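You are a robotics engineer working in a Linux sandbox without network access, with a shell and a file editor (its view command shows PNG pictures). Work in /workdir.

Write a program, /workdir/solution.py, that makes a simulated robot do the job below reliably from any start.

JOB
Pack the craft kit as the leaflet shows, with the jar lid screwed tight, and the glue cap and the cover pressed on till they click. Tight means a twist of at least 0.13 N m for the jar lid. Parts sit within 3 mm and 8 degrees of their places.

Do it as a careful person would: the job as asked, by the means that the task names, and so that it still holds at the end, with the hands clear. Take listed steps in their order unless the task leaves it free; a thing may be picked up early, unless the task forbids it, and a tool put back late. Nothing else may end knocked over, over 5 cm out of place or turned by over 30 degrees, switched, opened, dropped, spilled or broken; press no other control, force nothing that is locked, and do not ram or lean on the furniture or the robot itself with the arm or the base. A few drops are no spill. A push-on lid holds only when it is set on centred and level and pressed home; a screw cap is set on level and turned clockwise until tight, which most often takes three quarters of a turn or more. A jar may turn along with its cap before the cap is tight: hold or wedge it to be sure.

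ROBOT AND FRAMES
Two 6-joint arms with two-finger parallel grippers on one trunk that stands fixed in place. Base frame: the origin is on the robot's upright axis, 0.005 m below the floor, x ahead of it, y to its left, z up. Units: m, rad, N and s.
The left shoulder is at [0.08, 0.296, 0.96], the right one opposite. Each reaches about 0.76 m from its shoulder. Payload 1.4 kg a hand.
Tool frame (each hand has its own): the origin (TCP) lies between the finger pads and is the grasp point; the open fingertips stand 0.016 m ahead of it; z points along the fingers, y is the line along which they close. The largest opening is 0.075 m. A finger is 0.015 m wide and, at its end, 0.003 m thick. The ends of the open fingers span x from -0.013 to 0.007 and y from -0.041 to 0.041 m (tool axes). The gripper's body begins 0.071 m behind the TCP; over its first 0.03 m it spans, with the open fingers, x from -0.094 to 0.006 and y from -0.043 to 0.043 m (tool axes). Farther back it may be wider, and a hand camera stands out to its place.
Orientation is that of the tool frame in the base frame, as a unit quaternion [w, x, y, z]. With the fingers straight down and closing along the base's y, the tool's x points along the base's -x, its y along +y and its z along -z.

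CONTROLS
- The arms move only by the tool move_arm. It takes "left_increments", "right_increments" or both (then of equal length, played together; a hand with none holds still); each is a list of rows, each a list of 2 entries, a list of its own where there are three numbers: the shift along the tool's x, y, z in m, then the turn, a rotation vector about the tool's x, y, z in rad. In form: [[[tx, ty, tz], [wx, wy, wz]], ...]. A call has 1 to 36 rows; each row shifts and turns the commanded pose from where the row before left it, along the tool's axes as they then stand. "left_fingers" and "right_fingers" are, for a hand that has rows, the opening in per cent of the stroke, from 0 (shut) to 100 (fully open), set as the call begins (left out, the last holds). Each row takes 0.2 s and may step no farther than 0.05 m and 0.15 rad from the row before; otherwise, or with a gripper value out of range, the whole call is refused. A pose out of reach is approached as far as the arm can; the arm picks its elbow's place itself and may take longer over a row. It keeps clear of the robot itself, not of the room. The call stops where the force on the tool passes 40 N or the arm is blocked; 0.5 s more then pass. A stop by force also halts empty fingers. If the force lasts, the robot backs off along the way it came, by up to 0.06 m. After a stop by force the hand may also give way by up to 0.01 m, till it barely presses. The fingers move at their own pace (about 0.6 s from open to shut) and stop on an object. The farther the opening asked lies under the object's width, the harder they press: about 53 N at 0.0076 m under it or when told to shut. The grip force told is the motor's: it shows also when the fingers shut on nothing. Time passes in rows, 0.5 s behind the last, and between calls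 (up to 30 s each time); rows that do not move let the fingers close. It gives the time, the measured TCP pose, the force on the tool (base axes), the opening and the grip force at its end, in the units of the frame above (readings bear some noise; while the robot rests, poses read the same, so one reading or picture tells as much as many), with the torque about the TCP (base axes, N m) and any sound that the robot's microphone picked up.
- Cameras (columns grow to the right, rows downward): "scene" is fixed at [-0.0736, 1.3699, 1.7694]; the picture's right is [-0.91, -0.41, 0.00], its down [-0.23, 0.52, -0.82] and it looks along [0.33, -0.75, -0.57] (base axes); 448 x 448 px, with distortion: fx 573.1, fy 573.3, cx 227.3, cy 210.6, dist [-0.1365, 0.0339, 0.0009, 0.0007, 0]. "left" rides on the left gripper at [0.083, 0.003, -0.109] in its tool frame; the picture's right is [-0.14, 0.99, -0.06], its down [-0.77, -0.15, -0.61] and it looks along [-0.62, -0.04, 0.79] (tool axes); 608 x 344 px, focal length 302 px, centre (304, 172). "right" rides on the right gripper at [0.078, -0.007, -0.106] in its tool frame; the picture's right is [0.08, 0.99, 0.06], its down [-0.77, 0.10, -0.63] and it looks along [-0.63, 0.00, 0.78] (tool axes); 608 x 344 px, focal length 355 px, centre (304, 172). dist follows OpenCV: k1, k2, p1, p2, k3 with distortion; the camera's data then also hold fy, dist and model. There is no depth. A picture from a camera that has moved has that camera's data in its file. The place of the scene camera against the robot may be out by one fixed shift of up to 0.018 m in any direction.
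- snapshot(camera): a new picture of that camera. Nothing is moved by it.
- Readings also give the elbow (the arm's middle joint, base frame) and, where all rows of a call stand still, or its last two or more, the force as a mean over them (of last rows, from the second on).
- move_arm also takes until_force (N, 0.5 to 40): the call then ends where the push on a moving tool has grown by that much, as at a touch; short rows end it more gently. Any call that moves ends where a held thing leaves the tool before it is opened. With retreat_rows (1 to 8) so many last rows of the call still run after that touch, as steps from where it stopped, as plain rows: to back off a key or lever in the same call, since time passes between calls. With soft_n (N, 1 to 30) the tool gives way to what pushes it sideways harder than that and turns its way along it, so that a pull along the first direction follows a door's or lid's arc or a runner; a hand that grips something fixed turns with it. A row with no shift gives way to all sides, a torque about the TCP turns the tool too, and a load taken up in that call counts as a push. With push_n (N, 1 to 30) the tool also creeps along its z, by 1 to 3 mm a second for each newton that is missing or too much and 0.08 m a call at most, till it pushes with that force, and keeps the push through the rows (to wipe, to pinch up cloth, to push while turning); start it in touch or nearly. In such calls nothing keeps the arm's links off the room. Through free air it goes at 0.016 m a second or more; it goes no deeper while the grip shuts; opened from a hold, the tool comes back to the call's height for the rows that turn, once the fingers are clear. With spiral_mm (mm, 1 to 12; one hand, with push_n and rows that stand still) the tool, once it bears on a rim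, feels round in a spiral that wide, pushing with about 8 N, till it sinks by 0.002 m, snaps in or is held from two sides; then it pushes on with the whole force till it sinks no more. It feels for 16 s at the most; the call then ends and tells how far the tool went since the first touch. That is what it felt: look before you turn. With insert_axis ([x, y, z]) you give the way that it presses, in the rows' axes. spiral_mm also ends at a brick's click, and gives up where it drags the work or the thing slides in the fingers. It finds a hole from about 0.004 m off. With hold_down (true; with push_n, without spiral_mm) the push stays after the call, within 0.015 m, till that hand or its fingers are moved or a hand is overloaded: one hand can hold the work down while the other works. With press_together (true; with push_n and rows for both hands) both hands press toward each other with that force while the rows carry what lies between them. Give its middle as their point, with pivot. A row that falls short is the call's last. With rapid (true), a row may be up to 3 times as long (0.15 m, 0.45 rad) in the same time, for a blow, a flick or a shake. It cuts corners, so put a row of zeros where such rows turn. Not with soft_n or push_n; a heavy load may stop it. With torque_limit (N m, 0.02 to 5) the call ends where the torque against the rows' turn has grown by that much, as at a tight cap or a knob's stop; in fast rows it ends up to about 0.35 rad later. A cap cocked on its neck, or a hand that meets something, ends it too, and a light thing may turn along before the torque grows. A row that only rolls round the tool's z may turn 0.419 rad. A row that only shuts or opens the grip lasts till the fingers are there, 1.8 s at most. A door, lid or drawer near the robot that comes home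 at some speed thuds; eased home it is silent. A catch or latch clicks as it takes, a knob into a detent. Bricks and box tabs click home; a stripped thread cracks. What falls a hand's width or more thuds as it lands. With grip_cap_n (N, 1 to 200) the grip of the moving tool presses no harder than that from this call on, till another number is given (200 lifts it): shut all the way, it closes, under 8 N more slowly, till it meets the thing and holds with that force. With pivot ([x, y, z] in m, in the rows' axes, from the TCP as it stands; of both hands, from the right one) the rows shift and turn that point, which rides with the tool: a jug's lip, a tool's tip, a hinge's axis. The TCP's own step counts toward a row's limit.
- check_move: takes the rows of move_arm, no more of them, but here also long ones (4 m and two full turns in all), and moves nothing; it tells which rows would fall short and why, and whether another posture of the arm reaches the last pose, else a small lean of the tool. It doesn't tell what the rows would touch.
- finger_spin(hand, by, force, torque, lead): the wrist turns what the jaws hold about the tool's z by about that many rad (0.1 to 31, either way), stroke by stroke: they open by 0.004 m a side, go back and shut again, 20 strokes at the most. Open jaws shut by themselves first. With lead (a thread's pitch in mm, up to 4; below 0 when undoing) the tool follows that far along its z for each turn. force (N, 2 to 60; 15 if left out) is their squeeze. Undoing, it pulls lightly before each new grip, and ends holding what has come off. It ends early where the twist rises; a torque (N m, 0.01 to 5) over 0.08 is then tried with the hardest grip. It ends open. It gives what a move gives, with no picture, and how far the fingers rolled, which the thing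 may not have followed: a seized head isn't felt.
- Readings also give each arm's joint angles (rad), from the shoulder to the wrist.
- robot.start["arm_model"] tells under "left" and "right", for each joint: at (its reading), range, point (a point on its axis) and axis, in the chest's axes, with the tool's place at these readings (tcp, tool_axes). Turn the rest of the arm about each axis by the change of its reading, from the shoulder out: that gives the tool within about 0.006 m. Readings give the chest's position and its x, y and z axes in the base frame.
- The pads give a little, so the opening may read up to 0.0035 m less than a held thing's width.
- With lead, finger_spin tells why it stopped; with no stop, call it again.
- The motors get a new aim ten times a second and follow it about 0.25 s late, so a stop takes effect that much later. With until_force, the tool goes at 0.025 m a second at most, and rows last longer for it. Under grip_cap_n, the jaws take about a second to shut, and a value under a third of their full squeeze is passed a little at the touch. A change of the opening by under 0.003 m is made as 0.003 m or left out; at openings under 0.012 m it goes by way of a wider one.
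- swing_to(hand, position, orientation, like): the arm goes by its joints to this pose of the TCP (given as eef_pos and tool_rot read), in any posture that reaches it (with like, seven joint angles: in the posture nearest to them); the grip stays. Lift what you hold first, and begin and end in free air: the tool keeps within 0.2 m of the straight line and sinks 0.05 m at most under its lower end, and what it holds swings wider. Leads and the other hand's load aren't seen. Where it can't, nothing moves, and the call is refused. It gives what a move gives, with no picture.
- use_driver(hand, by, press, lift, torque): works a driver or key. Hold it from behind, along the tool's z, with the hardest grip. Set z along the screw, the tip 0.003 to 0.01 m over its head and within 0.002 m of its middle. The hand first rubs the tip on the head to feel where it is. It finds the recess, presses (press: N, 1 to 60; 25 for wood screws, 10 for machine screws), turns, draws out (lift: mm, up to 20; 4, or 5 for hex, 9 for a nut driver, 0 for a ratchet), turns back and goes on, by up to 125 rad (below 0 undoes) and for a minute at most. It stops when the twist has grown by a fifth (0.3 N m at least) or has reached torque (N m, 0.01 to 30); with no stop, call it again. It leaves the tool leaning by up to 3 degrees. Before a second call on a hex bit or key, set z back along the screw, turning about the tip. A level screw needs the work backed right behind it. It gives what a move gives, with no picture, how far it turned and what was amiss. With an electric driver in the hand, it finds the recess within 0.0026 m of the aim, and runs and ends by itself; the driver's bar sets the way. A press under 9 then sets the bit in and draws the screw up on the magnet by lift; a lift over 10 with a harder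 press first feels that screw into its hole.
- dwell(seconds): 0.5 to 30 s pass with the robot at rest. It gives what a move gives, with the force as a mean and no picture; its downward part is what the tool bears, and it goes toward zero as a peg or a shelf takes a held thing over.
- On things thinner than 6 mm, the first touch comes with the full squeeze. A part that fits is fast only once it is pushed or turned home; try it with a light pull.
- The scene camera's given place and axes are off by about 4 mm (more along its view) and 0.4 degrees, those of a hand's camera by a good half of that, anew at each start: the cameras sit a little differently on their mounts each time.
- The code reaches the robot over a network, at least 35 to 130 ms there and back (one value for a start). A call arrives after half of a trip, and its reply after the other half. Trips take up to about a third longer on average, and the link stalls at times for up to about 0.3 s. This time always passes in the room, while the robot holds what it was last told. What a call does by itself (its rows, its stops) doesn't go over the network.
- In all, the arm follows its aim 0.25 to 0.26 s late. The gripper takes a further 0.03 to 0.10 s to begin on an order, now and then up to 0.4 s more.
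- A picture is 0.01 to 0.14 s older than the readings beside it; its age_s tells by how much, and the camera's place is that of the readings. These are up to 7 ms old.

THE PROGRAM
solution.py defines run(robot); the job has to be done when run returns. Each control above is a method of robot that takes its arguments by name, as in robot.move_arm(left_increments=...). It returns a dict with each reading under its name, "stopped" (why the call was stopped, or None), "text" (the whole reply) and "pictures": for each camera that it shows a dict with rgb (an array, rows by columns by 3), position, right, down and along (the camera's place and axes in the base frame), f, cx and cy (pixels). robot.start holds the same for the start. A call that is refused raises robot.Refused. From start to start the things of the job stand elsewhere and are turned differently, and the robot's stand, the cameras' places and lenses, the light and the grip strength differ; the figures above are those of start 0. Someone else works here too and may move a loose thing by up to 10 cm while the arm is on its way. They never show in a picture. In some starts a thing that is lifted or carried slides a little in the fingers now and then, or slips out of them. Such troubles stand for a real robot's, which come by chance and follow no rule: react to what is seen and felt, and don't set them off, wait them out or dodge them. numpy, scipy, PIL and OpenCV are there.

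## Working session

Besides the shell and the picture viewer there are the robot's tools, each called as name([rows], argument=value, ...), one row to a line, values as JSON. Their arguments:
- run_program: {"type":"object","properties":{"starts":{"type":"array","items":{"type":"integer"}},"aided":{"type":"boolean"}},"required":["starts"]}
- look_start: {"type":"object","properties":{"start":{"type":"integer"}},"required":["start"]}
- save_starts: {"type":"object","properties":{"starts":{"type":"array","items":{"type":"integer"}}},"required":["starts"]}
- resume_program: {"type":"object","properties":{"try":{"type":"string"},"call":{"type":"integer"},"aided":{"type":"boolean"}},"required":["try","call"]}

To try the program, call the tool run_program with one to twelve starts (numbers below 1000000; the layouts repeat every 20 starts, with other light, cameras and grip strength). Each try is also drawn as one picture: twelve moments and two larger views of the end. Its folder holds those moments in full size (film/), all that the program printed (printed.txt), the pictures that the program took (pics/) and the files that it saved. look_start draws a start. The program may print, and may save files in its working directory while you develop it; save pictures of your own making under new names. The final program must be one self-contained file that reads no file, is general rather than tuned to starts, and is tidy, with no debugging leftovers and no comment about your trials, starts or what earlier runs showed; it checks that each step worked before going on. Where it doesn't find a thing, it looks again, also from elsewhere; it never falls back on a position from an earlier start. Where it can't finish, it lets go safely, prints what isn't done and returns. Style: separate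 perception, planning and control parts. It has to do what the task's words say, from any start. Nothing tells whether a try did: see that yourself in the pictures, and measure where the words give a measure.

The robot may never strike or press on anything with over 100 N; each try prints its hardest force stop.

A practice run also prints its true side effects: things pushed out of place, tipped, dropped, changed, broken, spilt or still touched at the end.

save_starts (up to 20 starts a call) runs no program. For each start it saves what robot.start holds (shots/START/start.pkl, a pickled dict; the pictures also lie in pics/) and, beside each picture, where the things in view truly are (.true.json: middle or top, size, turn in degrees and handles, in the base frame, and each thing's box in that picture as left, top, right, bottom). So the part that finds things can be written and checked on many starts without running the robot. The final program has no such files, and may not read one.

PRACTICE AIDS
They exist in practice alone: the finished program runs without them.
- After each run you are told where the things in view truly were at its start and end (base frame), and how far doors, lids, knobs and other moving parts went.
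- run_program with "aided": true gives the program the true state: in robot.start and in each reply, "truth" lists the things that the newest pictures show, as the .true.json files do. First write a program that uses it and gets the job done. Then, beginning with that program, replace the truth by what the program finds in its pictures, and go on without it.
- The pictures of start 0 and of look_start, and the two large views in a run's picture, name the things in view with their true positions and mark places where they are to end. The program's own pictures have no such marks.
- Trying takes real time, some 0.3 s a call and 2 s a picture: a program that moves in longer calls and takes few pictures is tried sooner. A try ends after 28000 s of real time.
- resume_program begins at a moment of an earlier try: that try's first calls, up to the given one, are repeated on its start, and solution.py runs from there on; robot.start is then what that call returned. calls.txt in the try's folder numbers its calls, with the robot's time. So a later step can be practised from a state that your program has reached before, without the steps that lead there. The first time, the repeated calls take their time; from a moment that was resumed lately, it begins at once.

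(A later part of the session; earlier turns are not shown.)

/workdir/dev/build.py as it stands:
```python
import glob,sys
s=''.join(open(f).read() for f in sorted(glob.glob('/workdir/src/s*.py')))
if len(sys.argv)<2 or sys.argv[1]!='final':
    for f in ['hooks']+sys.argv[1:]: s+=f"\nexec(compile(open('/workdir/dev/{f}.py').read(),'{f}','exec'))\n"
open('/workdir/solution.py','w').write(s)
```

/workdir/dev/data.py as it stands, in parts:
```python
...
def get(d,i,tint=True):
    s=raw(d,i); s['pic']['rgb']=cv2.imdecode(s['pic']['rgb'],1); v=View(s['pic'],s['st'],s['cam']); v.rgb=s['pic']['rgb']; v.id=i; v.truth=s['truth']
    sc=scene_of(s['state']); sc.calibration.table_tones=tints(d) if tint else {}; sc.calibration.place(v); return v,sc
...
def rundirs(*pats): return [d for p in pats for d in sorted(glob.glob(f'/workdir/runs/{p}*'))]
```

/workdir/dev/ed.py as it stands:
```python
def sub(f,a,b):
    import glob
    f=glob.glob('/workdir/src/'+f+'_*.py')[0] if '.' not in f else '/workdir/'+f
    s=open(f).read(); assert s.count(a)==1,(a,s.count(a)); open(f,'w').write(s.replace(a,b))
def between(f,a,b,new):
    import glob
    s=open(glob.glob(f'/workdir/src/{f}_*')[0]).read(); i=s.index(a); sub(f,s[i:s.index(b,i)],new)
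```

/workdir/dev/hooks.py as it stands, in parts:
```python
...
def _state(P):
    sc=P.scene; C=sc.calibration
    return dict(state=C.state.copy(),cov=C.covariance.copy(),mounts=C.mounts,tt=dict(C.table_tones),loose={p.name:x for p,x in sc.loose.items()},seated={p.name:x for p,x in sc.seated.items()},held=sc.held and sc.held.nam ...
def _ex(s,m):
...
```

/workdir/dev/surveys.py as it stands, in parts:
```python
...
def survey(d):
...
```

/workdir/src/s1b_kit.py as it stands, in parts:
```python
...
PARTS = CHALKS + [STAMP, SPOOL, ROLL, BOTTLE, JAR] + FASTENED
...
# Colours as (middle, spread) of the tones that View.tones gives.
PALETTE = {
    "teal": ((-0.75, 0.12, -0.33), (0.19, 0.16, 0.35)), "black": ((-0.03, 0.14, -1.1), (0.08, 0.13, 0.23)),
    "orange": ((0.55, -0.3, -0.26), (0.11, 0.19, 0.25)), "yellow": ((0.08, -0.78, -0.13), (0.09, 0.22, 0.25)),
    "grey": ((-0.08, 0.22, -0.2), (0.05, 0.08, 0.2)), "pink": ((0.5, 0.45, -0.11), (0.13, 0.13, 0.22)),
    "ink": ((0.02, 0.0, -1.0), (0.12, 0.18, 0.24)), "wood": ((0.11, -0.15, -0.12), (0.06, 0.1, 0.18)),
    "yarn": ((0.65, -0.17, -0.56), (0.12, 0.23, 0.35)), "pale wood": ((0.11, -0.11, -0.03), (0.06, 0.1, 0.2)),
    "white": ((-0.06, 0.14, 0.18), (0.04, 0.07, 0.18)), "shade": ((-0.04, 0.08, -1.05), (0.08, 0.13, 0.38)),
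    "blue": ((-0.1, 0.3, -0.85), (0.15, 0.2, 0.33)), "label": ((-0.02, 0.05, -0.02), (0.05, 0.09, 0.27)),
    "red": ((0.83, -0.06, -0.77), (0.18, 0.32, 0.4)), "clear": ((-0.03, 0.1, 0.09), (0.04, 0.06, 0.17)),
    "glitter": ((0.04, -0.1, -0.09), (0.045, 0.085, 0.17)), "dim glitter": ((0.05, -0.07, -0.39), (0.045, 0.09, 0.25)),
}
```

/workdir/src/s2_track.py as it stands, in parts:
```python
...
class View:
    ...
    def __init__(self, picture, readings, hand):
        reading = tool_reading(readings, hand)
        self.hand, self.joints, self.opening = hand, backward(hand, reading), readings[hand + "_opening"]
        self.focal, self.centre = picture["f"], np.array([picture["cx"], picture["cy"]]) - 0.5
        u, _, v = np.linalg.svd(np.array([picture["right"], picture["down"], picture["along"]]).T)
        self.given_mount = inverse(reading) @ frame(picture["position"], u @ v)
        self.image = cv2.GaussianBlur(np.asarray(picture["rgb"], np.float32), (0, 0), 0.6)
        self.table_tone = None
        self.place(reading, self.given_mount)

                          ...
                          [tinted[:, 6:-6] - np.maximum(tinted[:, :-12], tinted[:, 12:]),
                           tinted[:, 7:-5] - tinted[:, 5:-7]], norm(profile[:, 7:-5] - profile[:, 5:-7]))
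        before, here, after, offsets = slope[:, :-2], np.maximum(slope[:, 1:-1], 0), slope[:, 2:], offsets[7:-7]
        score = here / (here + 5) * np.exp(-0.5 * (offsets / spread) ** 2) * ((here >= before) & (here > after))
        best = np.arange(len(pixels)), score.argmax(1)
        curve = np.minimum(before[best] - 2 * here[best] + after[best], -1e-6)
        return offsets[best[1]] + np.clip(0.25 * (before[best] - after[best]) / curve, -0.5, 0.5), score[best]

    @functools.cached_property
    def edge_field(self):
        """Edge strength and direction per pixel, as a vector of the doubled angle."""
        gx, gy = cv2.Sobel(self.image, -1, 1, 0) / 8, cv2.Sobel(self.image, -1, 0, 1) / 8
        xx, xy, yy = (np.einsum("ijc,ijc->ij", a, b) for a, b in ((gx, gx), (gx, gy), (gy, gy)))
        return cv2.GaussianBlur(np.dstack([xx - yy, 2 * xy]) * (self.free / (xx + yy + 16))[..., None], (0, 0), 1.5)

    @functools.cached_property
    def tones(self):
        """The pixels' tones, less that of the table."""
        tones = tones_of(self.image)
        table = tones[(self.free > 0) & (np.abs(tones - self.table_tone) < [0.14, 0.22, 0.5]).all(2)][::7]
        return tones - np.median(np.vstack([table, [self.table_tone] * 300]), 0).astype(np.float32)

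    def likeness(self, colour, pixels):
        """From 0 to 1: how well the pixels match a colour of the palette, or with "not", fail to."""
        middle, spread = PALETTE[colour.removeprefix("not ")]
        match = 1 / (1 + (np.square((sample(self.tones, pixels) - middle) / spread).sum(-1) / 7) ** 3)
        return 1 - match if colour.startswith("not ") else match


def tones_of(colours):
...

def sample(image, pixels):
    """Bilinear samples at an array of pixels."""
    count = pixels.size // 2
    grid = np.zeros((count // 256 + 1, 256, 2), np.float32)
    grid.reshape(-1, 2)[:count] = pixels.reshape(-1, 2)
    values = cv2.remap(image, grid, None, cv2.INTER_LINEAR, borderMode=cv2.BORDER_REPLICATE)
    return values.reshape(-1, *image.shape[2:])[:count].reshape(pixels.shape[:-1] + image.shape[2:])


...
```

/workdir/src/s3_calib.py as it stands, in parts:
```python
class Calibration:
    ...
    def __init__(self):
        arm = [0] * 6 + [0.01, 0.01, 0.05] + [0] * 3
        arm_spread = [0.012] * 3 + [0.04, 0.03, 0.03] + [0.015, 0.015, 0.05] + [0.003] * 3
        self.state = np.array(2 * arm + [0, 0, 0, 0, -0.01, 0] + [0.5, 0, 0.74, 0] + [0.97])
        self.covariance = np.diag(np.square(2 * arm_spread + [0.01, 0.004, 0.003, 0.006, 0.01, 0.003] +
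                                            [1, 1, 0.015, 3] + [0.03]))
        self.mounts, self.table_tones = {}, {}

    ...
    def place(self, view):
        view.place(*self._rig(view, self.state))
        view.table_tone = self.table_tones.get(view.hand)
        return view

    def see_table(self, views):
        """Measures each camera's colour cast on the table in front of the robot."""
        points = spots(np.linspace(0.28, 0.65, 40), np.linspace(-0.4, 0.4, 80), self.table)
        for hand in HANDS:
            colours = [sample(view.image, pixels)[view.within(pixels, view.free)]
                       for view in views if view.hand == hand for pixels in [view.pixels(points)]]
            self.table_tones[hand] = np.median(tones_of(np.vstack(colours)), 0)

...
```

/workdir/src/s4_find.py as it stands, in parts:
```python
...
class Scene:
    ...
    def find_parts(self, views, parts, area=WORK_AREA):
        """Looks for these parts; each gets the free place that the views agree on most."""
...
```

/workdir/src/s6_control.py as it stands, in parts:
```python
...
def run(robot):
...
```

```bash
cd /workdir/dev; cat > e_.py <<'E'
from ed import *
between('s2','    @functools.cached_property\n    def tones(self):','def sample(image','''    @functools.cached_property
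    def tones(self):
        """The pixels' tones against the table as it shows in this picture."""
        colours = self.image[self.free > 0][::7]
        table = colours[(np.abs(tones_of(colours / self.table_colour)) < [0.1, 0.16, 0.35]).all(1)]
        return tones_of(self.image / np.median(np.vstack([table, [self.table_colour] * 300]), 0).astype(np.float32))

    def likeness(self, colour, pixels):
        """From 0 to 1: how well the pixels match a colour of the palette, or with "not", fail to."""
        middle, spread = PALETTE[colour.removeprefix("not ")]
        distance = np.square((sample(self.tones, pixels) - middle) / spread).sum(-1)
        return 1 - 1 / (1 + (distance / 4) ** 3) if colour.startswith("not ") else 1 / (1 + (distance / 7) ** 3)


def tones_of(colours):
    """Red over green, blue over green and brightness, on a soft log scale; the table's colour counts as (1, 1, 1)."""
    red, green, blue = np.moveaxis(np.log(colours + 0.4), -1, 0)
    return np.stack([red - green, blue - green, np.log((colours.mean(-1) + 0.4) / 1.4)], -1)


''')
sub('s2','self.table_tone = None','self.table_colour = None')
sub('s3','self.mounts, self.table_tones = {}, {}','self.mounts, self.table_colours = {}, {}')
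sub('s3','view.table_tone = self.table_tones.get(view.hand)','view.table_colour = self.table_colours.get(view.hand)')
sub('s3','self.table_tones[hand] = np.median(tones_of(np.vstack(colours)), 0)','self.table_colours[hand] = np.median(np.vstack(colours), 0)')
s=open('../src/s1b_kit.py').read(); a=s.index('PALETTE = {')
open('../src/s1b_kit.py','w').write(s[:a]+'''PALETTE = {
    "teal": ((-0.51, 0.1, -0.25), (0.14, 0.12, 0.25)), "black": ((-0.03, 0.08, -0.65), (0.045, 0.07, 0.16)),
    "orange": ((0.4, -0.3, -0.25), (0.09, 0.21, 0.19)), "yellow": ((0.06, -0.59, -0.13), (0.07, 0.18, 0.19)),
    "grey": ((-0.06, 0.15, -0.14), (0.04, 0.06, 0.17)), "pink": ((0.39, 0.31, -0.09), (0.09, 0.12, 0.18)),
    "ink": ((0.01, 0.0, -0.65), (0.06, 0.1, 0.16)), "wood": ((0.07, -0.09, -0.11), (0.05, 0.08, 0.16)),
    "yarn": ((0.42, -0.15, -0.43), (0.1, 0.18, 0.25)), "pale wood": ((0.07, -0.1, -0.06), (0.05, 0.08, 0.17)),
    "white": ((-0.06, 0.1, 0.1), (0.04, 0.06, 0.19)), "shade": ((-0.02, 0.03, -0.65), (0.04, 0.07, 0.23)),
    "blue": ((-0.05, 0.15, -0.54), (0.07, 0.12, 0.22)), "label": ((-0.03, 0.04, -0.01), (0.04, 0.08, 0.22)),
    "red": ((0.53, 0.0, -0.42), (0.15, 0.2, 0.25)), "clear": ((-0.03, 0.06, 0.04), (0.03, 0.05, 0.15)),
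    "glitter": ((0.03, -0.08, -0.11), (0.045, 0.09, 0.16)), "dim glitter": ((0.03, -0.05, -0.3), (0.045, 0.09, 0.18)),
}

''')
E
python e_.py; sed -i 's/table_tones/table_colours/g' data.py hooks.py; sed -i "s/C.table_colours=st.get('tt') or dict.fromkeys(HANDS,np.array(\[0.07,-0.18,5.0\]))/C.table_colours={h:(t if t[0]>5 else (np.exp(t[2])-8)*np.exp([t[0],0,t[1]])\/np.exp([t[0],0,t[1]]).mean()) for h,t in (st.get('tt') or dict.fromkeys(HANDS,np.array([0.07,-0.18,5.0]))).items()}/" hooks.py; grep -n "table_colours" hooks.py; cat ed.py; cat /tmp/bash_jobs.1000/287a2776ff30/stdout
```

```text
51:    return dict(state=C.state.copy(),cov=C.covariance.copy(),mounts=C.mounts,tt=dict(C.table_colours),loose={p.name:x for p,x in sc.loose.items()},seated={p.name:x for p,x in sc.seated.items()},held=sc.held and sc.held.name,in_hand=sc.in_hand,fast=[p.name for p in sc.fast],foot=P.space.footprints,working=P.working)
74:    C.table_colours={h:(t if t[0]>5 else (np.exp(t[2])-8)*np.exp([t[0],0,t[1]])/np.exp([t[0],0,t[1]]).mean()) for h,t in (st.get('tt') or dict.fromkeys(HANDS,np.array([0.07,-0.18,5.0]))).items()}
def sub(f,a,b):
    import glob
    f=glob.glob('/workdir/src/'+f+'_*.py')[0] if '.' not in f else '/workdir/'+f
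    s=open(f).read(); assert s.count(a)==1,(a,s.count(a)); open(f,'w').write(s.replace(a,b))
def between(f,a,b,new):
    import glob
    s=open(glob.glob(f'/workdir/src/{f}_*')[0]).read(); i=s.index(a); sub(f,s[i:s.index(b,i)],new)
```

```bash
cat /tmp/bash_jobs.1000/287a2776ff30/stdout; ps aux | grep t_find | head
```

```text
agent    16597  0.0  0.0   4320  2644 ?        S    01:46   0:00 grep t_find
```

```bash
sleep 240; cat /tmp/bash_jobs.1000/287a2776ff30/stdout; cat /workdir/src/s1_shapes.py
```

```text
# ======================================================================================
# The kit (nominal sizes in mm; one common scale is measured at run time)
# ======================================================================================


# How the colour changes toward the inside of an edge (r, g, b), and whether it is a thin line rather than a step.
ANY, DARKER, LIGHTER, DARK_LINE = (0, 0, 0, 0), (-0.6, -0.6, -0.5, 0), (0.6, 0.6, 0.5, 0), (-0.6, -0.6, -0.5, 1)
REDDER, LESS_RED, GOLDEN, TEAL_LINE = (1, -1, -0.5, 0), (-1, 1, 0.5, 0), (0.5, 0, -2, 0), (-2, 1.2, 0.5, 1)


class Shape:
    """Edges of a rigid thing, with a height map that tells which of them it hides itself.

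    An outline is (length, width, corner radius). Each row of marks is a point, a tangent and a contrast.
    """

    def __init__(self, outline, height, step=1.5):
        self.outline, self.height, self.step, self.cell = np.array(outline, float), height, step, step / 6
        self.marks, self.cones = np.zeros((0, 10)), []
        self.grid = np.meshgrid(*(np.arange(-s / 2 - 2, s / 2 + 2, self.cell) for s in outline[:2]),
                                indexing="ij", sparse=True)
        self.heights = np.full((self.grid[0].size, self.grid[1].size), -1e3, np.float32)
        self.rim = self._outline(*outline, min(outline[1] / 5, 12))[0]
        self.hull = np.vstack([self.rim, self.rim + UP * height])

    @staticmethod
    def _outline(length, width, radius, step):
        points, tangents = [], []
        for side, (a, b) in enumerate([(length / 2, width / 2), (width / 2, length / 2)] * 2):
            y = (_spread(2 * (b - radius), step) - 0.5) * 2 * (b - radius)
            t = _spread(radius * np.pi / 2, step) * np.pi / 2
            arc = np.c_[a + radius * (np.cos(t) - 1), b + radius * (np.sin(t) - 1), 0 * t]
            turn = rot(UP * side * np.pi / 2).T
            points += [np.c_[a + 0 * y, y, 0 * y] @ turn, arc @ turn]
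            tangents += [np.c_[0 * y, 1 + 0 * y, 0 * y] @ turn, np.c_[-np.sin(t), np.cos(t), 0 * t] @ turn]
        return np.vstack(points), np.vstack(tangents)

    def _distance(self, outline, at):
        return outline_distance(self.grid[0] - at[0], self.grid[1] - at[1], *outline)

    def lines(self, *corners):
        for a, b in itertools.pairwise(np.array(corners, float)):
            self.marks = np.vstack([self.marks, _line(a, b, _spread(norm(b - a), self.step), ANY)])
        return self

    def loops(self, outline, *levels, at=(0, 0), contrast=ANY):
        points, tangents = self._outline(*outline, self.step)
        for z in levels:
            self.marks = np.vstack([self.marks, np.c_[points + [*at, z], tangents, [contrast] * len(points)]])
        return self

    def block(self, outline, low, high):
        self.heights[(self._distance(outline, (0, 0)) < -self.cell) & (self.heights < high)] = high
        if not outline[2]:
            for x, y in itertools.product((-outline[0] / 2, outline[0] / 2), (-outline[1] / 2, outline[1] / 2)):
                self.lines((x, y, low), (x, y, high))
        return self.loops(outline, low, high)

    def cone(self, r_low, low, r_high, high, at=(0, 0), contrast=ANY, opaque=True):
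        self.cones.append((np.array(at, float), r_low, low, r_high, high, contrast))
        depth = -self._distance(disc(r_low), at) - self.cell
        top = low + (high - low) * np.minimum(depth / max(r_low - r_high, 1e-6), 1)
        self.heights = np.where((depth > 0) & opaque, np.maximum(top, self.heights), self.heights)
        return self

    def pocket(self, outline, floor, rim, at=(0, 0)):
        distance = self._distance(outline, at)
        self.heights = np.where(distance < self.cell, floor - 1, np.minimum(self.heights, rim + distance / 2))
        return self.loops(outline, floor, rim, at=at)

    def edges(self, eye):
        """Marks of the edges and silhouettes that show from this eye point."""
        marks = [self.marks]
        for at, r_low, low, r_high, high, contrast in self.cones:
            away = eye[:2] - at
            cosine = (r_low + (r_high - r_low) * (eye[2] - low) / (high - low)) / (norm(away) + 1e-9)
            for side in (-1, 1) if abs(cosine) < 0.95 else ():
                out = rot(UP * side * np.arccos(cosine))[:2, :2] @ unit(away)
                a, b = (np.r_[at + r_low * out, low], np.r_[at + r_high * out, high])[::side]
                marks.append(_line(a, b, _spread(norm(np.cross(b - a, unit(eye - a))), self.step), contrast))
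        marks = np.vstack(marks)
        return marks[self.shows(marks[:, :3], eye)]

    def shows(self, points, eye):
        steps = np.r_[0.7, 1.4, np.arange(2, 14), np.arange(14, 60, 3)]
        rays = points[:, None] + unit(eye - points)[:, None] * steps[:, None]
        i, j = (np.clip((rays[..., k] - self.grid[k].flat[0]) / self.cell + 0.5, 0, self.heights.shape[k] - 1)
                for k in (0, 1))
        return ((rays[..., 2] > self.heights[i.astype(int), j.astype(int)]) | (rays[..., 2] < 0)).all(1)


class Group:
    """Shapes that stand together and hide each other. A member is (shape, place, stride); stride 0 only hides."""

    def __init__(self, members):
        self.members = members

    def edges(self, eye):
        marks = np.vstack([shape.edges(eye - at)[::stride] + np.r_[at, np.zeros(7)]
                           for shape, at, stride in self.members if stride])
        return marks[self.shows(marks[:, :3], eye)]

    def shows(self, points, eye):
        shows = np.ones(len(points), bool)
        for shape, at, _ in self.members:
            near = shows & (outline_distance(*(points[:, :2] - at[:2]).T, *shape.outline) < 2 * shape.height)
            shows[near] = shape.shows(points[near] - at, eye - at)
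        return shows


def _spread(length, step):
    count = round(length / step)
    return (np.arange(count) + 0.5) / max(count, 1)


def _line(a, b, places, contrast):
    return np.r_[a, unit(b - a), contrast] + places[:, None] * np.r_[b - a, np.zeros(7)]


def disc(radius):
    return 2 * radius, 2 * radius, radius
```

```bash
cat /tmp/bash_jobs.1000/287a2776ff30/stdout; cd /workdir/dev; cat > t_.py <<'E'
from surveys import *
import cProfile,pstats
V,sc,T=survey(rundirs('046_start211')[0]); sc.loose={}
cProfile.run('sc.find_parts(V,PARTS)','prof'); print(len(sc.loose)); pstats.Stats('prof').sort_stats('cumtime').print_stats(16)
E
python t_.py | cut -c1-150 | tail -28
```

```text
cpu 38.7
orange chalk  80 true [-0.29  0.42  0.57  2.38] false [ 0.15  0.1  -1.  ] ratio [0.38 0.23 0.11] best [0.55 0.59 0.62] ['046_start215']
yellow chalk  80 true [0.44 0.59 0.68 2.15] false [-1. -1. -1.] ratio [0.25 0.16 0.06] best [0.63 0.68 0.71] ['040_start164']
grey chalk    80 true [-0.25  0.4   0.81  2.15] false [ 0.81  0.79 -0.04] ratio [78.51  2.    0.25] best [0.66 0.67 0.69] ['025_start110', '028_start113']
pink chalk    80 true [0.26 0.73 0.83 2.49] false [-0.62 -1.   -1.  ] ratio [0.22 0.21 0.16] best [0.65 0.68 0.7 ] []
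stamp         80 true [0.3  0.43 0.59 1.8 ] false [-0.03 -0.07 -0.13] ratio [-0.01 -0.05 -0.09] best [0.57 0.57 0.6 ] ['025_start110']
spool         80 true [0.02 0.48 0.57 1.62] false [ 0.74 -0.59 -1.  ] ratio [48.84  0.49  0.44] best [0.59 0.59 0.62] ['025_start110']
sticker roll  80 true [0.4  0.71 1.   2.38] false [0.52 0.2  0.14] ratio [0.18 0.16 0.12] best [0.63 0.71 0.73] []
glue bottle   80 true [0.29 0.47 0.81 1.63] false [ 0.14  0.09 -0.08] ratio [ 0.09  0.07 -0.02] best [0.56 0.57 0.59] ['028_start113']
glitter jar   80 true [-1.    0.04  0.15  0.9 ] false [-0.12 -0.32 -0.42] ratio [ 0.25 -0.05 -0.16] best [0.43 0.43 0.44] ['029_start122', '046_start211']
glue cap      80 true [1.1  1.14 1.17 2.31] false [1.18 1.17 1.04] ratio [0.58 0.5  0.43] best [0.72 0.73 0.74] []
jar lid       80 true [0.09 0.3  0.47 2.32] false [0.61 0.6  0.54] ratio [1.2  0.81 0.37] best [0.48 0.6  0.64] []
cover         80 true [0.36 0.56 0.63 1.32] false [-1. -1. -1.] ratio [-0.44 -0.44 -0.47] best [0.66 0.67 0.69] []

real	27m55.939s
user	53m12.993s
sys	1m22.236s
12
Tue Jan  5 01:54:34 2027    prof

         5955353 function calls in 26.968 seconds

   Ordered by: cumulative time
   List reduced from 235 to 16 due to restriction <16>

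   ncalls  tottime  percall  cumtime  percall filename:lineno(function)
        1    0.000    0.000   26.968   26.968 {built-in method builtins.exec}
        1    0.000    0.000   26.968   26.968 <string>:1(<module>)
        1    0.003    0.003   26.968   26.968 /workdir/src/s4_find.py:207(find_parts)
      192    0.039    0.000   18.361    0.096 /workdir/src/s4_find.py:228(_guesses)
      192    0.579    0.003   18.301    0.095 /workdir/src/s4_find.py:42(candidates)
      763    0.005    0.000    8.600    0.011 /workdir/src/s4_find.py:184(sight)
      763    0.022    0.000    8.555    0.011 /workdir/src/s4_find.py:73(__init__)
     1547    0.095    0.000    8.394    0.005 /workdir/src/s4_find.py:32(colour_score)
      763    0.012    0.000    8.378    0.011 /workdir/src/s2_track.py:127(__init__)
     1086    0.124    0.000    7.907    0.007 /workdir/src/s2_track.py:179(_refine)
    23361    6.092    0.000    6.092    0.000 /workdir/src/s2_track.py:32(pixels)
     8100    1.847    0.000    5.258    0.001 /workdir/src/s2_track.py:59(nearest_edges)
     8914    0.707    0.000    5.054    0.001 /workdir/src/s2_track.py:54(edge_pixels)
   154487    4.775    0.000    4.775    0.000 {method 'reduce' of 'numpy.ufunc' objects}
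     3005    1.350    0.000    3.428    0.001 /workdir/src/s2_track.py:95(likeness)
     3389    2.151    0.001    2.777    0.001 /workdir/src/s4_find.py:22(posed)
```

```bash
cd /workdir/dev; python build.py; (nohup python t_find.py new > find_new.txt 2>&1 &) ; cat summ
```

```text
#!/bin/bash
# summ RUN: one block per start
for d in /workdir/runs/$1_start*; do echo "== $(basename $d) moves $(grep -c ^MOVE $d/log.txt) gauges $(grep -c gauge $d/log.txt) sunk $(grep -c gaugeS $d/log.txt)"; grep -nE "SETB|CRASH|END|DOUBT|!#" $d/log.txt | grep -vE "torque grew|heard: snap|hardest at [0-9]+ N$|DOUBT.* None " | cut -c1-${W:-200}; done
```

run_program(starts=[211,215,223,224,225,226,227,228,229,230,231,232], aided=true)

```text
start 211: the program ran to its end; ended at 782 s after 513 calls; force stops 0; side effects: none; picture: runs/053_start211/film.png
truly, at the start (base frame, m): kit base middle [0.492, -0.108, 0.758], turned -96.0 degrees; chalk pastel middle [0.581, 0.106, 0.745], turned -8.0 degrees; chalk pastel middle [0.68, -0.034, 0.745], turned 81.0 degrees; chalk pastel middle [0.409, 0.105, 0.745], turned -175.0 degrees; chalk pastel middle [0.343, -0.44, 0.745], turned 157.0 degrees; glue bottle middle [0.488, 0.13, 0.767], turned 30.0 degrees; glitter jar middle [0.527, -0.304, 0.759], turned 40.0 degrees; yarn spool middle [0.501, 0.228, 0.758], turned 24.0 degrees; sticker roll middle [0.328, -0.007, 0.747], turned 90.0 degrees; stamp block middle [0.336, 0.084, 0.751], turned 148.0 degrees; bottle cap middle [0.618, 0.213, 0.747], turned -84.0 degrees; jar lid middle [0.347, -0.193, 0.743], turned 52.0 degrees; kit cover middle [0.532, -0.473, 0.788], turned 169.0 degrees; venus ball middle [0.408, 0.556, 0.763], turned -89.0 degrees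; neptune ball middle [0.423, 0.615, 0.765], turned -95.0 degrees; mercury ball middle [0.466, 0.581, 0.761], turned -100.0 degrees
truly, at the end (base frame, m): kit base middle [0.418, -0.149, 0.758], turned -98.0 degrees; chalk pastel middle [0.406, -0.055, 0.755], turned -98.0 degrees; chalk pastel middle [0.402, -0.087, 0.755], turned 82.0 degrees; chalk pastel middle [0.397, -0.12, 0.755], turned 82.0 degrees; chalk pastel middle [0.392, -0.153, 0.755], turned -98.0 degrees; glue bottle middle [0.471, -0.071, 0.777], turned 15.0 degrees; glitter jar middle [0.461, -0.132, 0.769], turned 14.0 degrees; yarn spool middle [0.453, -0.193, 0.775], turned -4.0 degrees; sticker roll middle [0.405, -0.231, 0.764], turned -11.0 degrees; stamp block middle [0.373, -0.188, 0.761], turned 82.0 degrees; bottle cap middle [0.471, -0.071, 0.803], turned -155.0 degrees; jar lid middle [0.461, -0.132, 0.788], turned -39.0 degrees; kit cover middle [0.418, -0.149, 0.793], turned -98.0 degrees; saturn ball middle [0.484, 0.511, 0.767], turned -90.0 degrees

start 215: the program ran to its end; ended at 891 s after 574 calls; force stops 0; side effects: none; picture: runs/053_start215/film.png
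truly, at the start (base frame, m): kit base middle [0.473, -0.04, 0.763], turned -86.0 degrees; chalk pastel middle [0.429, 0.267, 0.751], turned 172.0 degrees; chalk pastel middle [0.662, 0.132, 0.751], turned -119.0 degrees; chalk pastel middle [0.586, 0.252, 0.751], turned -133.0 degrees; chalk pastel middle [0.658, 0.336, 0.751], turned -97.0 degrees; glue bottle middle [0.294, -0.264, 0.773], turned 129.0 degrees; glitter jar middle [0.604, 0.084, 0.764], turned 111.0 degrees; yarn spool middle [0.605, -0.008, 0.764], turned -65.0 degrees; sticker roll middle [0.361, 0.267, 0.753], turned 143.0 degrees; stamp block middle [0.295, -0.306, 0.757], turned -86.0 degrees; bottle cap middle [0.524, 0.323, 0.753], turned 45.0 degrees; jar lid middle [0.293, -0.078, 0.749], turned -137.0 degrees; kit cover middle [0.465, -0.301, 0.793], turned 177.0 degrees; venus ball middle [0.409, 0.604, 0.769], turned -54.0 degrees; saturn ball middle [0.463, 0.637, 0.773], turned -40.0 degrees; neptune ball middle [0.395, 0.689, 0.771], turned -64.0 degrees
truly, at the end (base frame, m): kit base middle [0.392, 0.024, 0.763], turned -86.0 degrees; chalk pastel middle [0.362, 0.111, 0.76], turned 94.0 degrees; chalk pastel middle [0.364, 0.079, 0.76], turned -86.0 degrees; chalk pastel middle [0.366, 0.047, 0.76], turned -86.0 degrees; chalk pastel middle [0.368, 0.015, 0.76], turned -86.0 degrees; glue bottle middle [0.426, 0.108, 0.782], turned 125.0 degrees; glitter jar middle [0.43, 0.047, 0.774], turned 23.0 degrees; yarn spool middle [0.433, -0.012, 0.78], turned -64.0 degrees; sticker roll middle [0.396, -0.056, 0.77], turned 74.0 degrees; stamp block middle [0.357, -0.023, 0.766], turned -86.0 degrees; bottle cap middle [0.426, 0.108, 0.807], turned 45.0 degrees; jar lid middle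 [0.43, 0.047, 0.793], turned 39.0 degrees; kit cover middle [0.392, 0.024, 0.798], turned -86.0 degrees
the glitter jar has moved

start 223: the program ran to its end; ended at 812 s after 526 calls; force stops 0; side effects: none; picture: runs/053_start223/film.png
truly, at the start (base frame, m): kit base middle [0.554, -0.046, 0.751], turned -105.0 degrees; chalk pastel middle [0.544, 0.186, 0.738], turned -51.0 degrees; chalk pastel middle [0.772, 0.232, 0.738], turned 174.0 degrees; chalk pastel middle [0.36, 0.039, 0.738], turned 139.0 degrees; chalk pastel middle [0.415, -0.063, 0.738], turned 1.0 degrees; glue bottle middle [0.466, 0.218, 0.76], turned 70.0 degrees; glitter jar middle [0.389, 0.314, 0.752], turned -26.0 degrees; yarn spool middle [0.455, 0.042, 0.751], turned -99.0 degrees; sticker roll middle [0.384, 0.173, 0.741], turned -115.0 degrees; stamp block middle [0.602, 0.125, 0.744], turned -82.0 degrees; bottle cap middle [0.413, -0.215, 0.741], turned 177.0 degrees; jar lid middle [0.572, 0.293, 0.736], turned 102.0 degrees; kit cover middle [0.548, -0.411, 0.779], turned -13.0 degrees
truly, at the end (base frame, m): kit base middle [0.371, 0.014, 0.751], turned -93.0 degrees; chalk pastel middle [0.352, 0.102, 0.748], turned -93.0 degrees; chalk pastel middle [0.35, 0.071, 0.748], turned 87.0 degrees; chalk pastel middle [0.348, 0.04, 0.748], turned -93.0 degrees; chalk pastel middle [0.346, 0.008, 0.748], turned -93.0 degrees; glue bottle middle [0.414, 0.092, 0.769], turned 45.0 degrees; glitter jar middle [0.409, 0.033, 0.761], turned -58.0 degrees; yarn spool middle [0.407, -0.026, 0.767], turned -71.0 degrees; sticker roll middle [0.364, -0.065, 0.757], turned -179.0 degrees; stamp block middle [0.331, -0.027, 0.753], turned 177.0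 degrees; bottle cap middle [0.414, 0.092, 0.793], turned -37.0 degrees; jar lid middle [0.409, 0.033, 0.779], turned 12.0 degrees; kit cover middle [0.371, 0.014, 0.784], turned 87.0 degrees

start 224: the program ran to its end; ended at 838 s after 524 calls; force stops 0; side effects: none; picture: runs/053_start224/film.png
truly, at the start (base frame, m): kit base middle [0.612, 0.111, 0.765], turned 10.0 degrees; chalk pastel middle [0.658, 0.359, 0.753], turned -168.0 degrees; chalk pastel middle [0.521, 0.261, 0.753], turned 99.0 degrees; chalk pastel middle [0.431, 0.079, 0.753], turned -91.0 degrees; chalk pastel middle [0.395, 0.152, 0.753], turned 123.0 degrees; glue bottle middle [0.597, 0.229, 0.774], turned -161.0 degrees; glitter jar middle [0.436, 0.26, 0.766], turned -138.0 degrees; yarn spool middle [0.56, -0.446, 0.766], turned -168.0 degrees; sticker roll middle [0.414, -0.141, 0.755], turned 144.0 degrees; stamp block middle [0.465, 0.362, 0.759], turned -171.0 degrees; bottle cap middle [0.446, 0.181, 0.755], turned -48.0 degrees; jar lid middle [0.512, -0.159, 0.751], turned 85.0 degrees; kit cover middle [0.631, -0.258, 0.794], turned -62.0 degrees; venus ball middle [0.456, 0.593, 0.771], turned -99.0 degrees; saturn ball middle [0.537, 0.561, 0.775], turned -88.0 degrees
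truly, at the end (base frame, m): kit base middle [0.435, 0.027, 0.765], turned 9.0 degrees; chalk pastel middle [0.354, -0.012, 0.763], turned 9.0 degrees; chalk pastel middle [0.385, -0.007, 0.763], turned 9.0 degrees; chalk pastel middle [0.415, -0.002, 0.763], turned -171.0 degrees; chalk pastel middle [0.446, 0.003, 0.763], turned 9.0 degrees; glue bottle middle [0.35, 0.051, 0.784], turned 167.0 degrees; glitter jar middle [0.409, 0.061, 0.776], turned 109.0 degrees; yarn spool middle [0.466, 0.071, 0.782], turned -139.0 degrees; sticker roll middle [0.513, 0.039, 0.772], turned 167.0 degrees; stamp block middle [0.483, -0.003, 0.768], turned -171.0 degrees; bottle cap middle [0.35, 0.051, 0.808], turned -70.0 degrees; jar lid middle [0.409, 0.061, 0.794], turned -31.0 degrees; kit cover middle [0.435, 0.027, 0.799], turned 9.0 degrees

start 225: the program ran to its end; ended at 766 s after 507 calls; force stops 0; side effects: none; picture: runs/053_start225/film.png
truly, at the start (base frame, m): kit base middle [0.503, -0.013, 0.752], turned -167.0 degrees; chalk pastel middle [0.327, 0.002, 0.74], turned 116.0 degrees; chalk pastel middle [0.429, -0.195, 0.74], turned -124.0 degrees; chalk pastel middle [0.343, 0.072, 0.74], turned -122.0 degrees; chalk pastel middle [0.299, 0.201, 0.74], turned 121.0 degrees; glue bottle middle [0.387, 0.363, 0.761], turned 113.0 degrees; glitter jar middle [0.646, -0.13, 0.753], turned 131.0 degrees; yarn spool middle [0.627, 0.141, 0.752], turned 134.0 degrees; sticker roll middle [0.533, 0.372, 0.742], turned -45.0 degrees; stamp block middle [0.422, 0.1, 0.745], turned 132.0 degrees; bottle cap middle [0.531, -0.225, 0.742], turned -46.0 degrees; jar lid middle [0.497, -0.134, 0.738], turned -4.0 degrees; kit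 cover middle [0.602, -0.323, 0.781], turned -137.0 degrees
truly, at the end (base frame, m): kit base middle [0.393, -0.037, 0.752], turned -155.0 degrees; chalk pastel middle [0.462, 0.022, 0.749], turned 25.0 degrees; chalk pastel middle [0.433, 0.009, 0.749], turned 25.0 degrees; chalk pastel middle [0.404, -0.005, 0.749], turned -155.0 degrees; chalk pastel middle [0.376, -0.019, 0.749], turned 25.0 degrees; glue bottle middle [0.482, -0.038, 0.771], turned 92.0 degrees; glitter jar middle [0.428, -0.064, 0.763], turned 158.0 degrees; yarn spool middle [0.375, -0.089, 0.769], turned 74.0 degrees; sticker roll middle [0.321, -0.071, 0.758], turned -122.0 degrees; stamp block middle [0.339, -0.021, 0.755], turned 115.0 degrees; bottle cap middle [0.482, -0.038, 0.795], turned 1.0 degrees; jar lid middle [0.428, -0.064, 0.781], turned -167.0 degrees; kit cover middle [0.393, -0.037, 0.786], turned -155.0 degrees

start 226: the program ran to its end; ended at 746 s after 469 calls; force stops 0; side effects: none; picture: runs/053_start226/film.png
truly, at the start (base frame, m): kit base middle [0.497, 0.026, 0.767], turned -136.0 degrees; chalk pastel middle [0.522, 0.196, 0.755], turned 6.0 degrees; chalk pastel middle [0.388, 0.413, 0.755], turned -123.0 degrees; chalk pastel middle [0.361, 0.239, 0.755], turned 172.0 degrees; chalk pastel middle [0.287, -0.067, 0.755], turned -83.0 degrees; glue bottle middle [0.362, -0.269, 0.776], turned 129.0 degrees; glitter jar middle [0.347, 0.14, 0.768], turned -109.0 degrees; yarn spool middle [0.608, 0.163, 0.768], turned 56.0 degrees; sticker roll middle [0.406, -0.213, 0.757], turned -19.0 degrees; stamp block middle [0.591, 0.311, 0.761], turned -56.0 degrees; bottle cap middle [0.46, 0.188, 0.757], turned -178.0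 degrees; jar lid middle [0.267, 0.385, 0.753], turned 83.0 degrees; kit cover middle [0.564, -0.295, 0.795], turned 141.0 degrees; leaflet middle [0.747, 0.161, 0.88], turned -86.0 degrees
truly, at the end (base frame, m): kit base middle [0.376, -0.038, 0.767], turned -110.0 degrees; chalk pastel middle [0.384, 0.05, 0.764], turned 70.0 degrees; chalk pastel middle [0.373, 0.021, 0.764], turned -110.0 degrees; chalk pastel middle [0.363, -0.008, 0.764], turned -110.0 degrees; chalk pastel middle [0.352, -0.037, 0.764], turned 70.0 degrees; glue bottle middle [0.439, 0.022, 0.785], turned 154.0 degrees; glitter jar middle [0.418, -0.032, 0.777], turned -153.0 degrees; yarn spool middle [0.399, -0.086, 0.783], turned -4.0 degrees; sticker roll middle [0.349, -0.111, 0.773], turned 74.0 degrees; stamp block middle [0.328, -0.065, 0.77], turned 160.0 degrees; bottle cap middle [0.439, 0.022, 0.809], turned 114.0 degrees; jar lid middle [0.418, -0.032, 0.795], turned -124.0 degrees; kit cover middle [0.376, -0.038, 0.8], turned -110.0 degrees

start 227: the program ran to its end; ended at 902 s after 584 calls; force stops 0; side effects: none; picture: runs/053_start227/film.png
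truly, at the start (base frame, m): kit base middle [0.481, 0.108, 0.753], turned 118.0 degrees; chalk pastel middle [0.421, 0.299, 0.741], turned 169.0 degrees; chalk pastel middle [0.624, 0.021, 0.741], turned -36.0 degrees; chalk pastel middle [0.233, 0.213, 0.741], turned -49.0 degrees; chalk pastel middle [0.33, 0.29, 0.741], turned 49.0 degrees; glue bottle middle [0.404, -0.096, 0.763], turned -102.0 degrees; glitter jar middle [0.303, 0.053, 0.754], turned -116.0 degrees; yarn spool middle [0.291, 0.179, 0.754], turned -110.0 degrees; sticker roll middle [0.544, 0.351, 0.743], turned -66.0 degrees; stamp block middle [0.558, 0.255, 0.747], turned -150.0 degrees; bottle cap middle [0.534, -0.111, 0.743], turned -7.0 degrees; jar lid middle [0.654, -0.097, 0.739], turned -171.0 degrees; kit cover middle [0.767, -0.322, 0.783], turned 121.0 degrees
truly, at the end (base frame, m): kit base middle [0.418, 0.05, 0.753], turned 92.0 degrees; chalk pastel middle [0.447, -0.039, 0.751], turned 92.0 degrees; chalk pastel middle [0.446, -0.006, 0.751], turned 92.0 degrees; chalk pastel middle [0.445, 0.026, 0.751], turned -88.0 degrees; chalk pastel middle [0.443, 0.057, 0.751], turned 92.0 degrees; glue bottle middle [0.382, -0.034, 0.772], turned -129.0 degrees; glitter jar middle [0.379, 0.028, 0.764], turned -160.0 degrees; yarn spool middle [0.377, 0.088, 0.771], turned -146.0 degrees; sticker roll middle [0.416, 0.131, 0.76], turned -109.0 degrees; stamp block middle [0.455, 0.094, 0.756], turned -178.0 degrees; bottle cap middle [0.382, -0.034, 0.797], turned 5.0 degrees; jar lid middle [0.379, 0.028, 0.783], turned 10.0 degrees; kit cover middle [0.418, 0.05, 0.788], turned -89.0 degrees
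the spool has moved
the cover isn't where it was

start 228: the program ran to its end; ended at 779 s after 510 calls; force stops 0; side effects: none; picture: runs/053_start228/film.png
truly, at the start (base frame, m): kit base middle [0.503, -0.023, 0.757], turned 168.0 degrees; chalk pastel middle [0.306, 0.157, 0.744], turned -162.0 degrees; chalk pastel middle [0.567, 0.191, 0.744], turned -142.0 degrees; chalk pastel middle [0.407, -0.262, 0.744], turned -117.0 degrees; chalk pastel middle [0.468, 0.386, 0.744], turned -4.0 degrees; glue bottle middle [0.479, 0.139, 0.767], turned -164.0 degrees; glitter jar middle [0.319, -0.105, 0.758], turned -11.0 degrees; yarn spool middle [0.572, 0.082, 0.758], turned 97.0 degrees; sticker roll middle [0.668, 0.281, 0.747], turned 55.0 degrees; stamp block middle [0.309, 0.048, 0.75], turned -71.0 degrees; bottle cap middle [0.4, -0.306, 0.747], turned -30.0 degrees; jar lid middle [0.632, 0.2, 0.742], turned -96.0 degrees; kit cover middle [0.596, -0.358, 0.788], turned 131.0 degrees; venus ball middle [0.395, 0.639, 0.762], turned -116.0 degrees; saturn ball middle [0.459, 0.648, 0.766], turned -122.0 degrees; neptune ball middle [0.372, 0.715, 0.765], turned -61.0 degrees
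truly, at the end (base frame, m): kit base middle [0.422, -0.003, 0.757], turned 156.0 degrees; chalk pastel middle [0.516, -0.018, 0.754], turned 156.0 degrees; chalk pastel middle [0.486, -0.004, 0.754], turned -24.0 degrees; chalk pastel middle [0.456, 0.009, 0.754], turned -24.0 degrees; chalk pastel middle [0.426, 0.023, 0.754], turned 156.0 degrees; glue bottle middle [0.483, -0.074, 0.777], turned -180.0 degrees; glitter jar middle [0.425, -0.049, 0.768], turned -32.0 degrees; yarn spool middle [0.369, -0.024, 0.775], turned 80.0 degrees; sticker roll middle [0.347, 0.032, 0.764], turned 18.0 degrees; stamp block middle [0.397, 0.051, 0.76], turned -24.0 degrees; bottle cap middle [0.483, -0.074, 0.802], turned -7.0 degrees; jar lid middle [0.425, -0.049, 0.787], turned -142.0 degrees; kit cover middle [0.423, -0.003, 0.793], turned 156.0 degrees
the jar lid has moved

start 229: the program ran to its end; ended at 1007 s after 632 calls; force stops 0; side effects: none; picture: runs/053_start229/film.png
truly, at the start (base frame, m): kit base middle [0.566, 0.092, 0.755], turned -93.0 degrees; chalk pastel middle [0.46, -0.1, 0.742], turned -180.0 degrees; chalk pastel middle [0.509, 0.262, 0.742], turned 179.0 degrees; chalk pastel middle [0.35, -0.044, 0.742], turned -72.0 degrees; chalk pastel middle [0.703, 0.172, 0.742], turned -157.0 degrees; glue bottle middle [0.458, 0.108, 0.764], turned -84.0 degrees; glitter jar middle [0.475, 0.315, 0.756], turned 70.0 degrees; yarn spool middle [0.452, 0.198, 0.755], turned -25.0 degrees; sticker roll middle [0.692, 0.349, 0.745], turned 176.0 degrees; stamp block middle [0.437, -0.017, 0.748], turned 172.0 degrees; bottle cap middle [0.371, 0.459, 0.745], turned 105.0 degrees; jar lid middle [0.593, 0.482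, 0.74], turned -100.0 degrees; kit cover middle [0.605, -0.267, 0.785], turned 137.0 degrees; venus ball middle [0.376, 0.731, 0.76], turned -51.0 degrees; saturn ball middle [0.435, 0.71, 0.764], turned -67.0 degrees; neptune ball middle [0.343, 0.783, 0.763], turned -48.0 degrees
truly, at the end (base frame, m): kit base middle [0.391, 0.075, 0.755], turned -94.0 degrees; chalk pastel middle [0.372, 0.166, 0.752], turned -94.0 degrees; chalk pastel middle [0.369, 0.134, 0.752], turned 86.0 degrees; chalk pastel middle [0.368, 0.102, 0.752], turned -94.0 degrees; chalk pastel middle [0.366, 0.07, 0.752], turned 86.0 degrees; glue bottle middle [0.435, 0.155, 0.774], turned -81.0 degrees; glitter jar middle [0.431, 0.093, 0.766], turned 32.0 degrees; yarn spool middle [0.427, 0.033, 0.772], turned -40.0 degrees; sticker roll middle [0.385, -0.006, 0.761], turned 79.0 degrees; stamp block middle [0.349, 0.035, 0.758], turned 86.0 degrees; bottle cap middle [0.435, 0.155, 0.799], turned 83.0 degrees; jar lid middle [0.431, 0.093, 0.784], turned 110.0 degrees; kit cover middle [0.391, 0.075, 0.79], turned -94.0 degrees

start 230: the program ran to its end; ended at 844 s after 558 calls; force stops 0; side effects: none; picture: runs/053_start230/film.png
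truly, at the start (base frame, m): kit base middle [0.517, -0.05, 0.762], turned -91.0 degrees; chalk pastel middle [0.369, -0.134, 0.75], turned 132.0 degrees; chalk pastel middle [0.333, -0.265, 0.75], turned -46.0 degrees; chalk pastel middle [0.486, 0.182, 0.75], turned 173.0 degrees; chalk pastel middle [0.635, -0.148, 0.75], turned -28.0 degrees; glue bottle middle [0.386, -0.432, 0.772], turned 36.0 degrees; glitter jar middle [0.646, -0.056, 0.763], turned -103.0 degrees; yarn spool middle [0.406, 0.261, 0.763], turned -49.0 degrees; sticker roll middle [0.357, -0.062, 0.752], turned 43.0 degrees; stamp block middle [0.417, 0.079, 0.756], turned 46.0 degrees; bottle cap middle [0.431, -0.273, 0.752], turned 143.0 degrees; jar lid middle [0.343, 0.035, 0.748], turned 124.0 degrees; kit cover middle [0.623, -0.411, 0.792], turned -122.0 degrees
truly, at the end (base frame, m): kit base middle [0.454, -0.231, 0.762], turned -104.0 degrees; chalk pastel middle [0.452, -0.139, 0.76], turned 76.0 degrees; chalk pastel middle [0.444, -0.17, 0.76], turned -104.0 degrees; chalk pastel middle [0.436, -0.201, 0.76], turned 76.0 degrees; chalk pastel middle [0.428, -0.231, 0.76], turned -104.0 degrees; glue bottle middle [0.512, -0.161, 0.781], turned 71.0 degrees; glitter jar middle [0.496, -0.22, 0.773], turned -165.0 degrees; yarn spool middle [0.482, -0.277, 0.779], turned -94.0 degrees; sticker roll middle [0.432, -0.308, 0.769], turned -81.0 degrees; stamp block middle [0.406, -0.264, 0.765], turned -14.0 degrees; bottle cap middle [0.512, -0.161, 0.806], turned 157.0 degrees; jar lid middle [0.496, -0.22, 0.792], turned -123.0 degrees; kit cover middle [0.454, -0.231, 0.797], turned -104.0 degrees; venus ball middle [0.453, 0.546, 0.768], turned -85.0 degrees

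start 231: the program ran to its end; ended at 762 s after 522 calls; force stops 0; side effects: ck jar lid on the floor; picture: runs/053_start231/film.png
truly, at the start (base frame, m): kit base middle [0.492, -0.108, 0.758], turned -96.0 degrees; chalk pastel middle [0.581, 0.106, 0.745], turned -8.0 degrees; chalk pastel middle [0.68, -0.034, 0.745], turned 81.0 degrees; chalk pastel middle [0.409, 0.105, 0.745], turned -175.0 degrees; chalk pastel middle [0.343, -0.44, 0.745], turned 157.0 degrees; glue bottle middle [0.488, 0.13, 0.767], turned 30.0 degrees; glitter jar middle [0.527, -0.304, 0.759], turned 40.0 degrees; yarn spool middle [0.501, 0.228, 0.758], turned 24.0 degrees; sticker roll middle [0.328, -0.007, 0.747], turned 90.0 degrees; stamp block middle [0.336, 0.084, 0.751], turned 148.0 degrees; bottle cap middle [0.618, 0.213, 0.747], turned -84.0 degrees; jar lid middle [0.347, -0.193, 0.743], turned 52.0 degrees; kit cover middle [0.532, -0.473, 0.788], turned 169.0 degrees; venus ball middle [0.408, 0.556, 0.763], turned -89.0 degrees; neptune ball middle [0.423, 0.615, 0.765], turned -95.0 degrees; mercury ball middle [0.466, 0.581, 0.761], turned -100.0 degrees
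truly, at the end (base frame, m): kit base middle [0.42, -0.149, 0.758], turned -97.0 degrees; chalk pastel middle [0.406, -0.056, 0.755], turned -97.0 degrees; chalk pastel middle [0.402, -0.088, 0.755], turned 83.0 degrees; chalk pastel middle [0.398, -0.121, 0.755], turned 83.0 degrees; chalk pastel middle [0.394, -0.153, 0.755], turned -97.0 degrees; glue bottle middle [0.47, -0.07, 0.777], turned 15.0 degrees; glitter jar middle [0.463, -0.132, 0.769], turned 31.0 degrees; yarn spool middle [0.456, -0.194, 0.775], turned -14.0 degrees; sticker roll middle [0.408, -0.232, 0.764], turned 4.0 degrees; stamp block middle [0.376, -0.189, 0.761], turned 83.0 degrees; bottle cap middle [0.47, -0.07, 0.803], turned 140.0 degrees; jar lid middle [-0.442, -0.558, 0.003], turned 85.0 degrees; kit cover middle [0.532, -0.473, 0.788], turned 169.0 degrees
the glue cap has moved
the fingers missed the jar lid
the fingers missed the jar lid
the fingers missed the jar lid
the fingers missed the jar lid
the fingers missed the jar lid
the fingers missed the jar lid
the fingers missed the jar lid
the fingers missed the jar lid
the fingers missed the jar lid
the fingers missed the jar lid

start 232: the program ran to its end; ended at 827 s after 505 calls; force stops 0; side effects: none; picture: runs/053_start232/film.png
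truly, at the start (base frame, m): kit base middle [0.462, -0.082, 0.768], turned -94.0 degrees; chalk pastel middle [0.323, -0.348, 0.756], turned -103.0 degrees; chalk pastel middle [0.313, -0.595, 0.756], turned 42.0 degrees; chalk pastel middle [0.597, -0.133, 0.756], turned 115.0 degrees; chalk pastel middle [0.474, -0.286, 0.756], turned 84.0 degrees; glue bottle middle [0.611, -0.296, 0.777], turned 109.0 degrees; glitter jar middle [0.337, -0.213, 0.769], turned 169.0 degrees; yarn spool middle [0.304, -0.438, 0.768], turned 131.0 degrees; sticker roll middle [0.613, 0.052, 0.758], turned -138.0 degrees; stamp block middle [0.302, 0.038, 0.761], turned 143.0 degrees; bottle cap middle [0.342, -0.046, 0.758], turned -63.0 degrees; jar lid middle [0.408, 0.195, 0.754], turned 52.0 degrees; kit cover middle [0.496, -0.453, 0.796], turned -110.0 degrees
truly, at the end (base frame, m): kit base middle [0.359, -0.064, 0.768], turned -94.0 degrees; chalk pastel middle [0.341, 0.023, 0.765], turned -94.0 degrees; chalk pastel middle [0.339, -0.007, 0.765], turned 86.0 degrees; chalk pastel middle [0.337, -0.038, 0.765], turned 86.0 degrees; chalk pastel middle [0.335, -0.069, 0.765], turned 86.0 degrees; glue bottle middle [0.402, 0.013, 0.786], turned 154.0 degrees; glitter jar middle [0.397, -0.045, 0.778], turned 92.0 degrees; yarn spool middle [0.394, -0.103, 0.784], turned 179.0 degrees; sticker roll middle [0.352, -0.141, 0.774], turned 118.0 degrees; stamp block middle [0.319, -0.104, 0.77], turned 176.0 degrees; bottle cap middle [0.402, 0.013, 0.81], turned -44.0 degrees; jar lid middle [0.397, -0.045, 0.796], turned -70.0 degrees; kit cover middle [0.359, -0.064, 0.801], turned -94.0 degrees; venus ball middle [0.414, 0.429, 0.774], turned -88.0 degrees; neptune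 ball middle [0.473, 0.447, 0.776], turned -129.0 degrees; saturn ball middle [0.538, 0.405, 0.778], turned -120.0 degrees
the spool has moved
```

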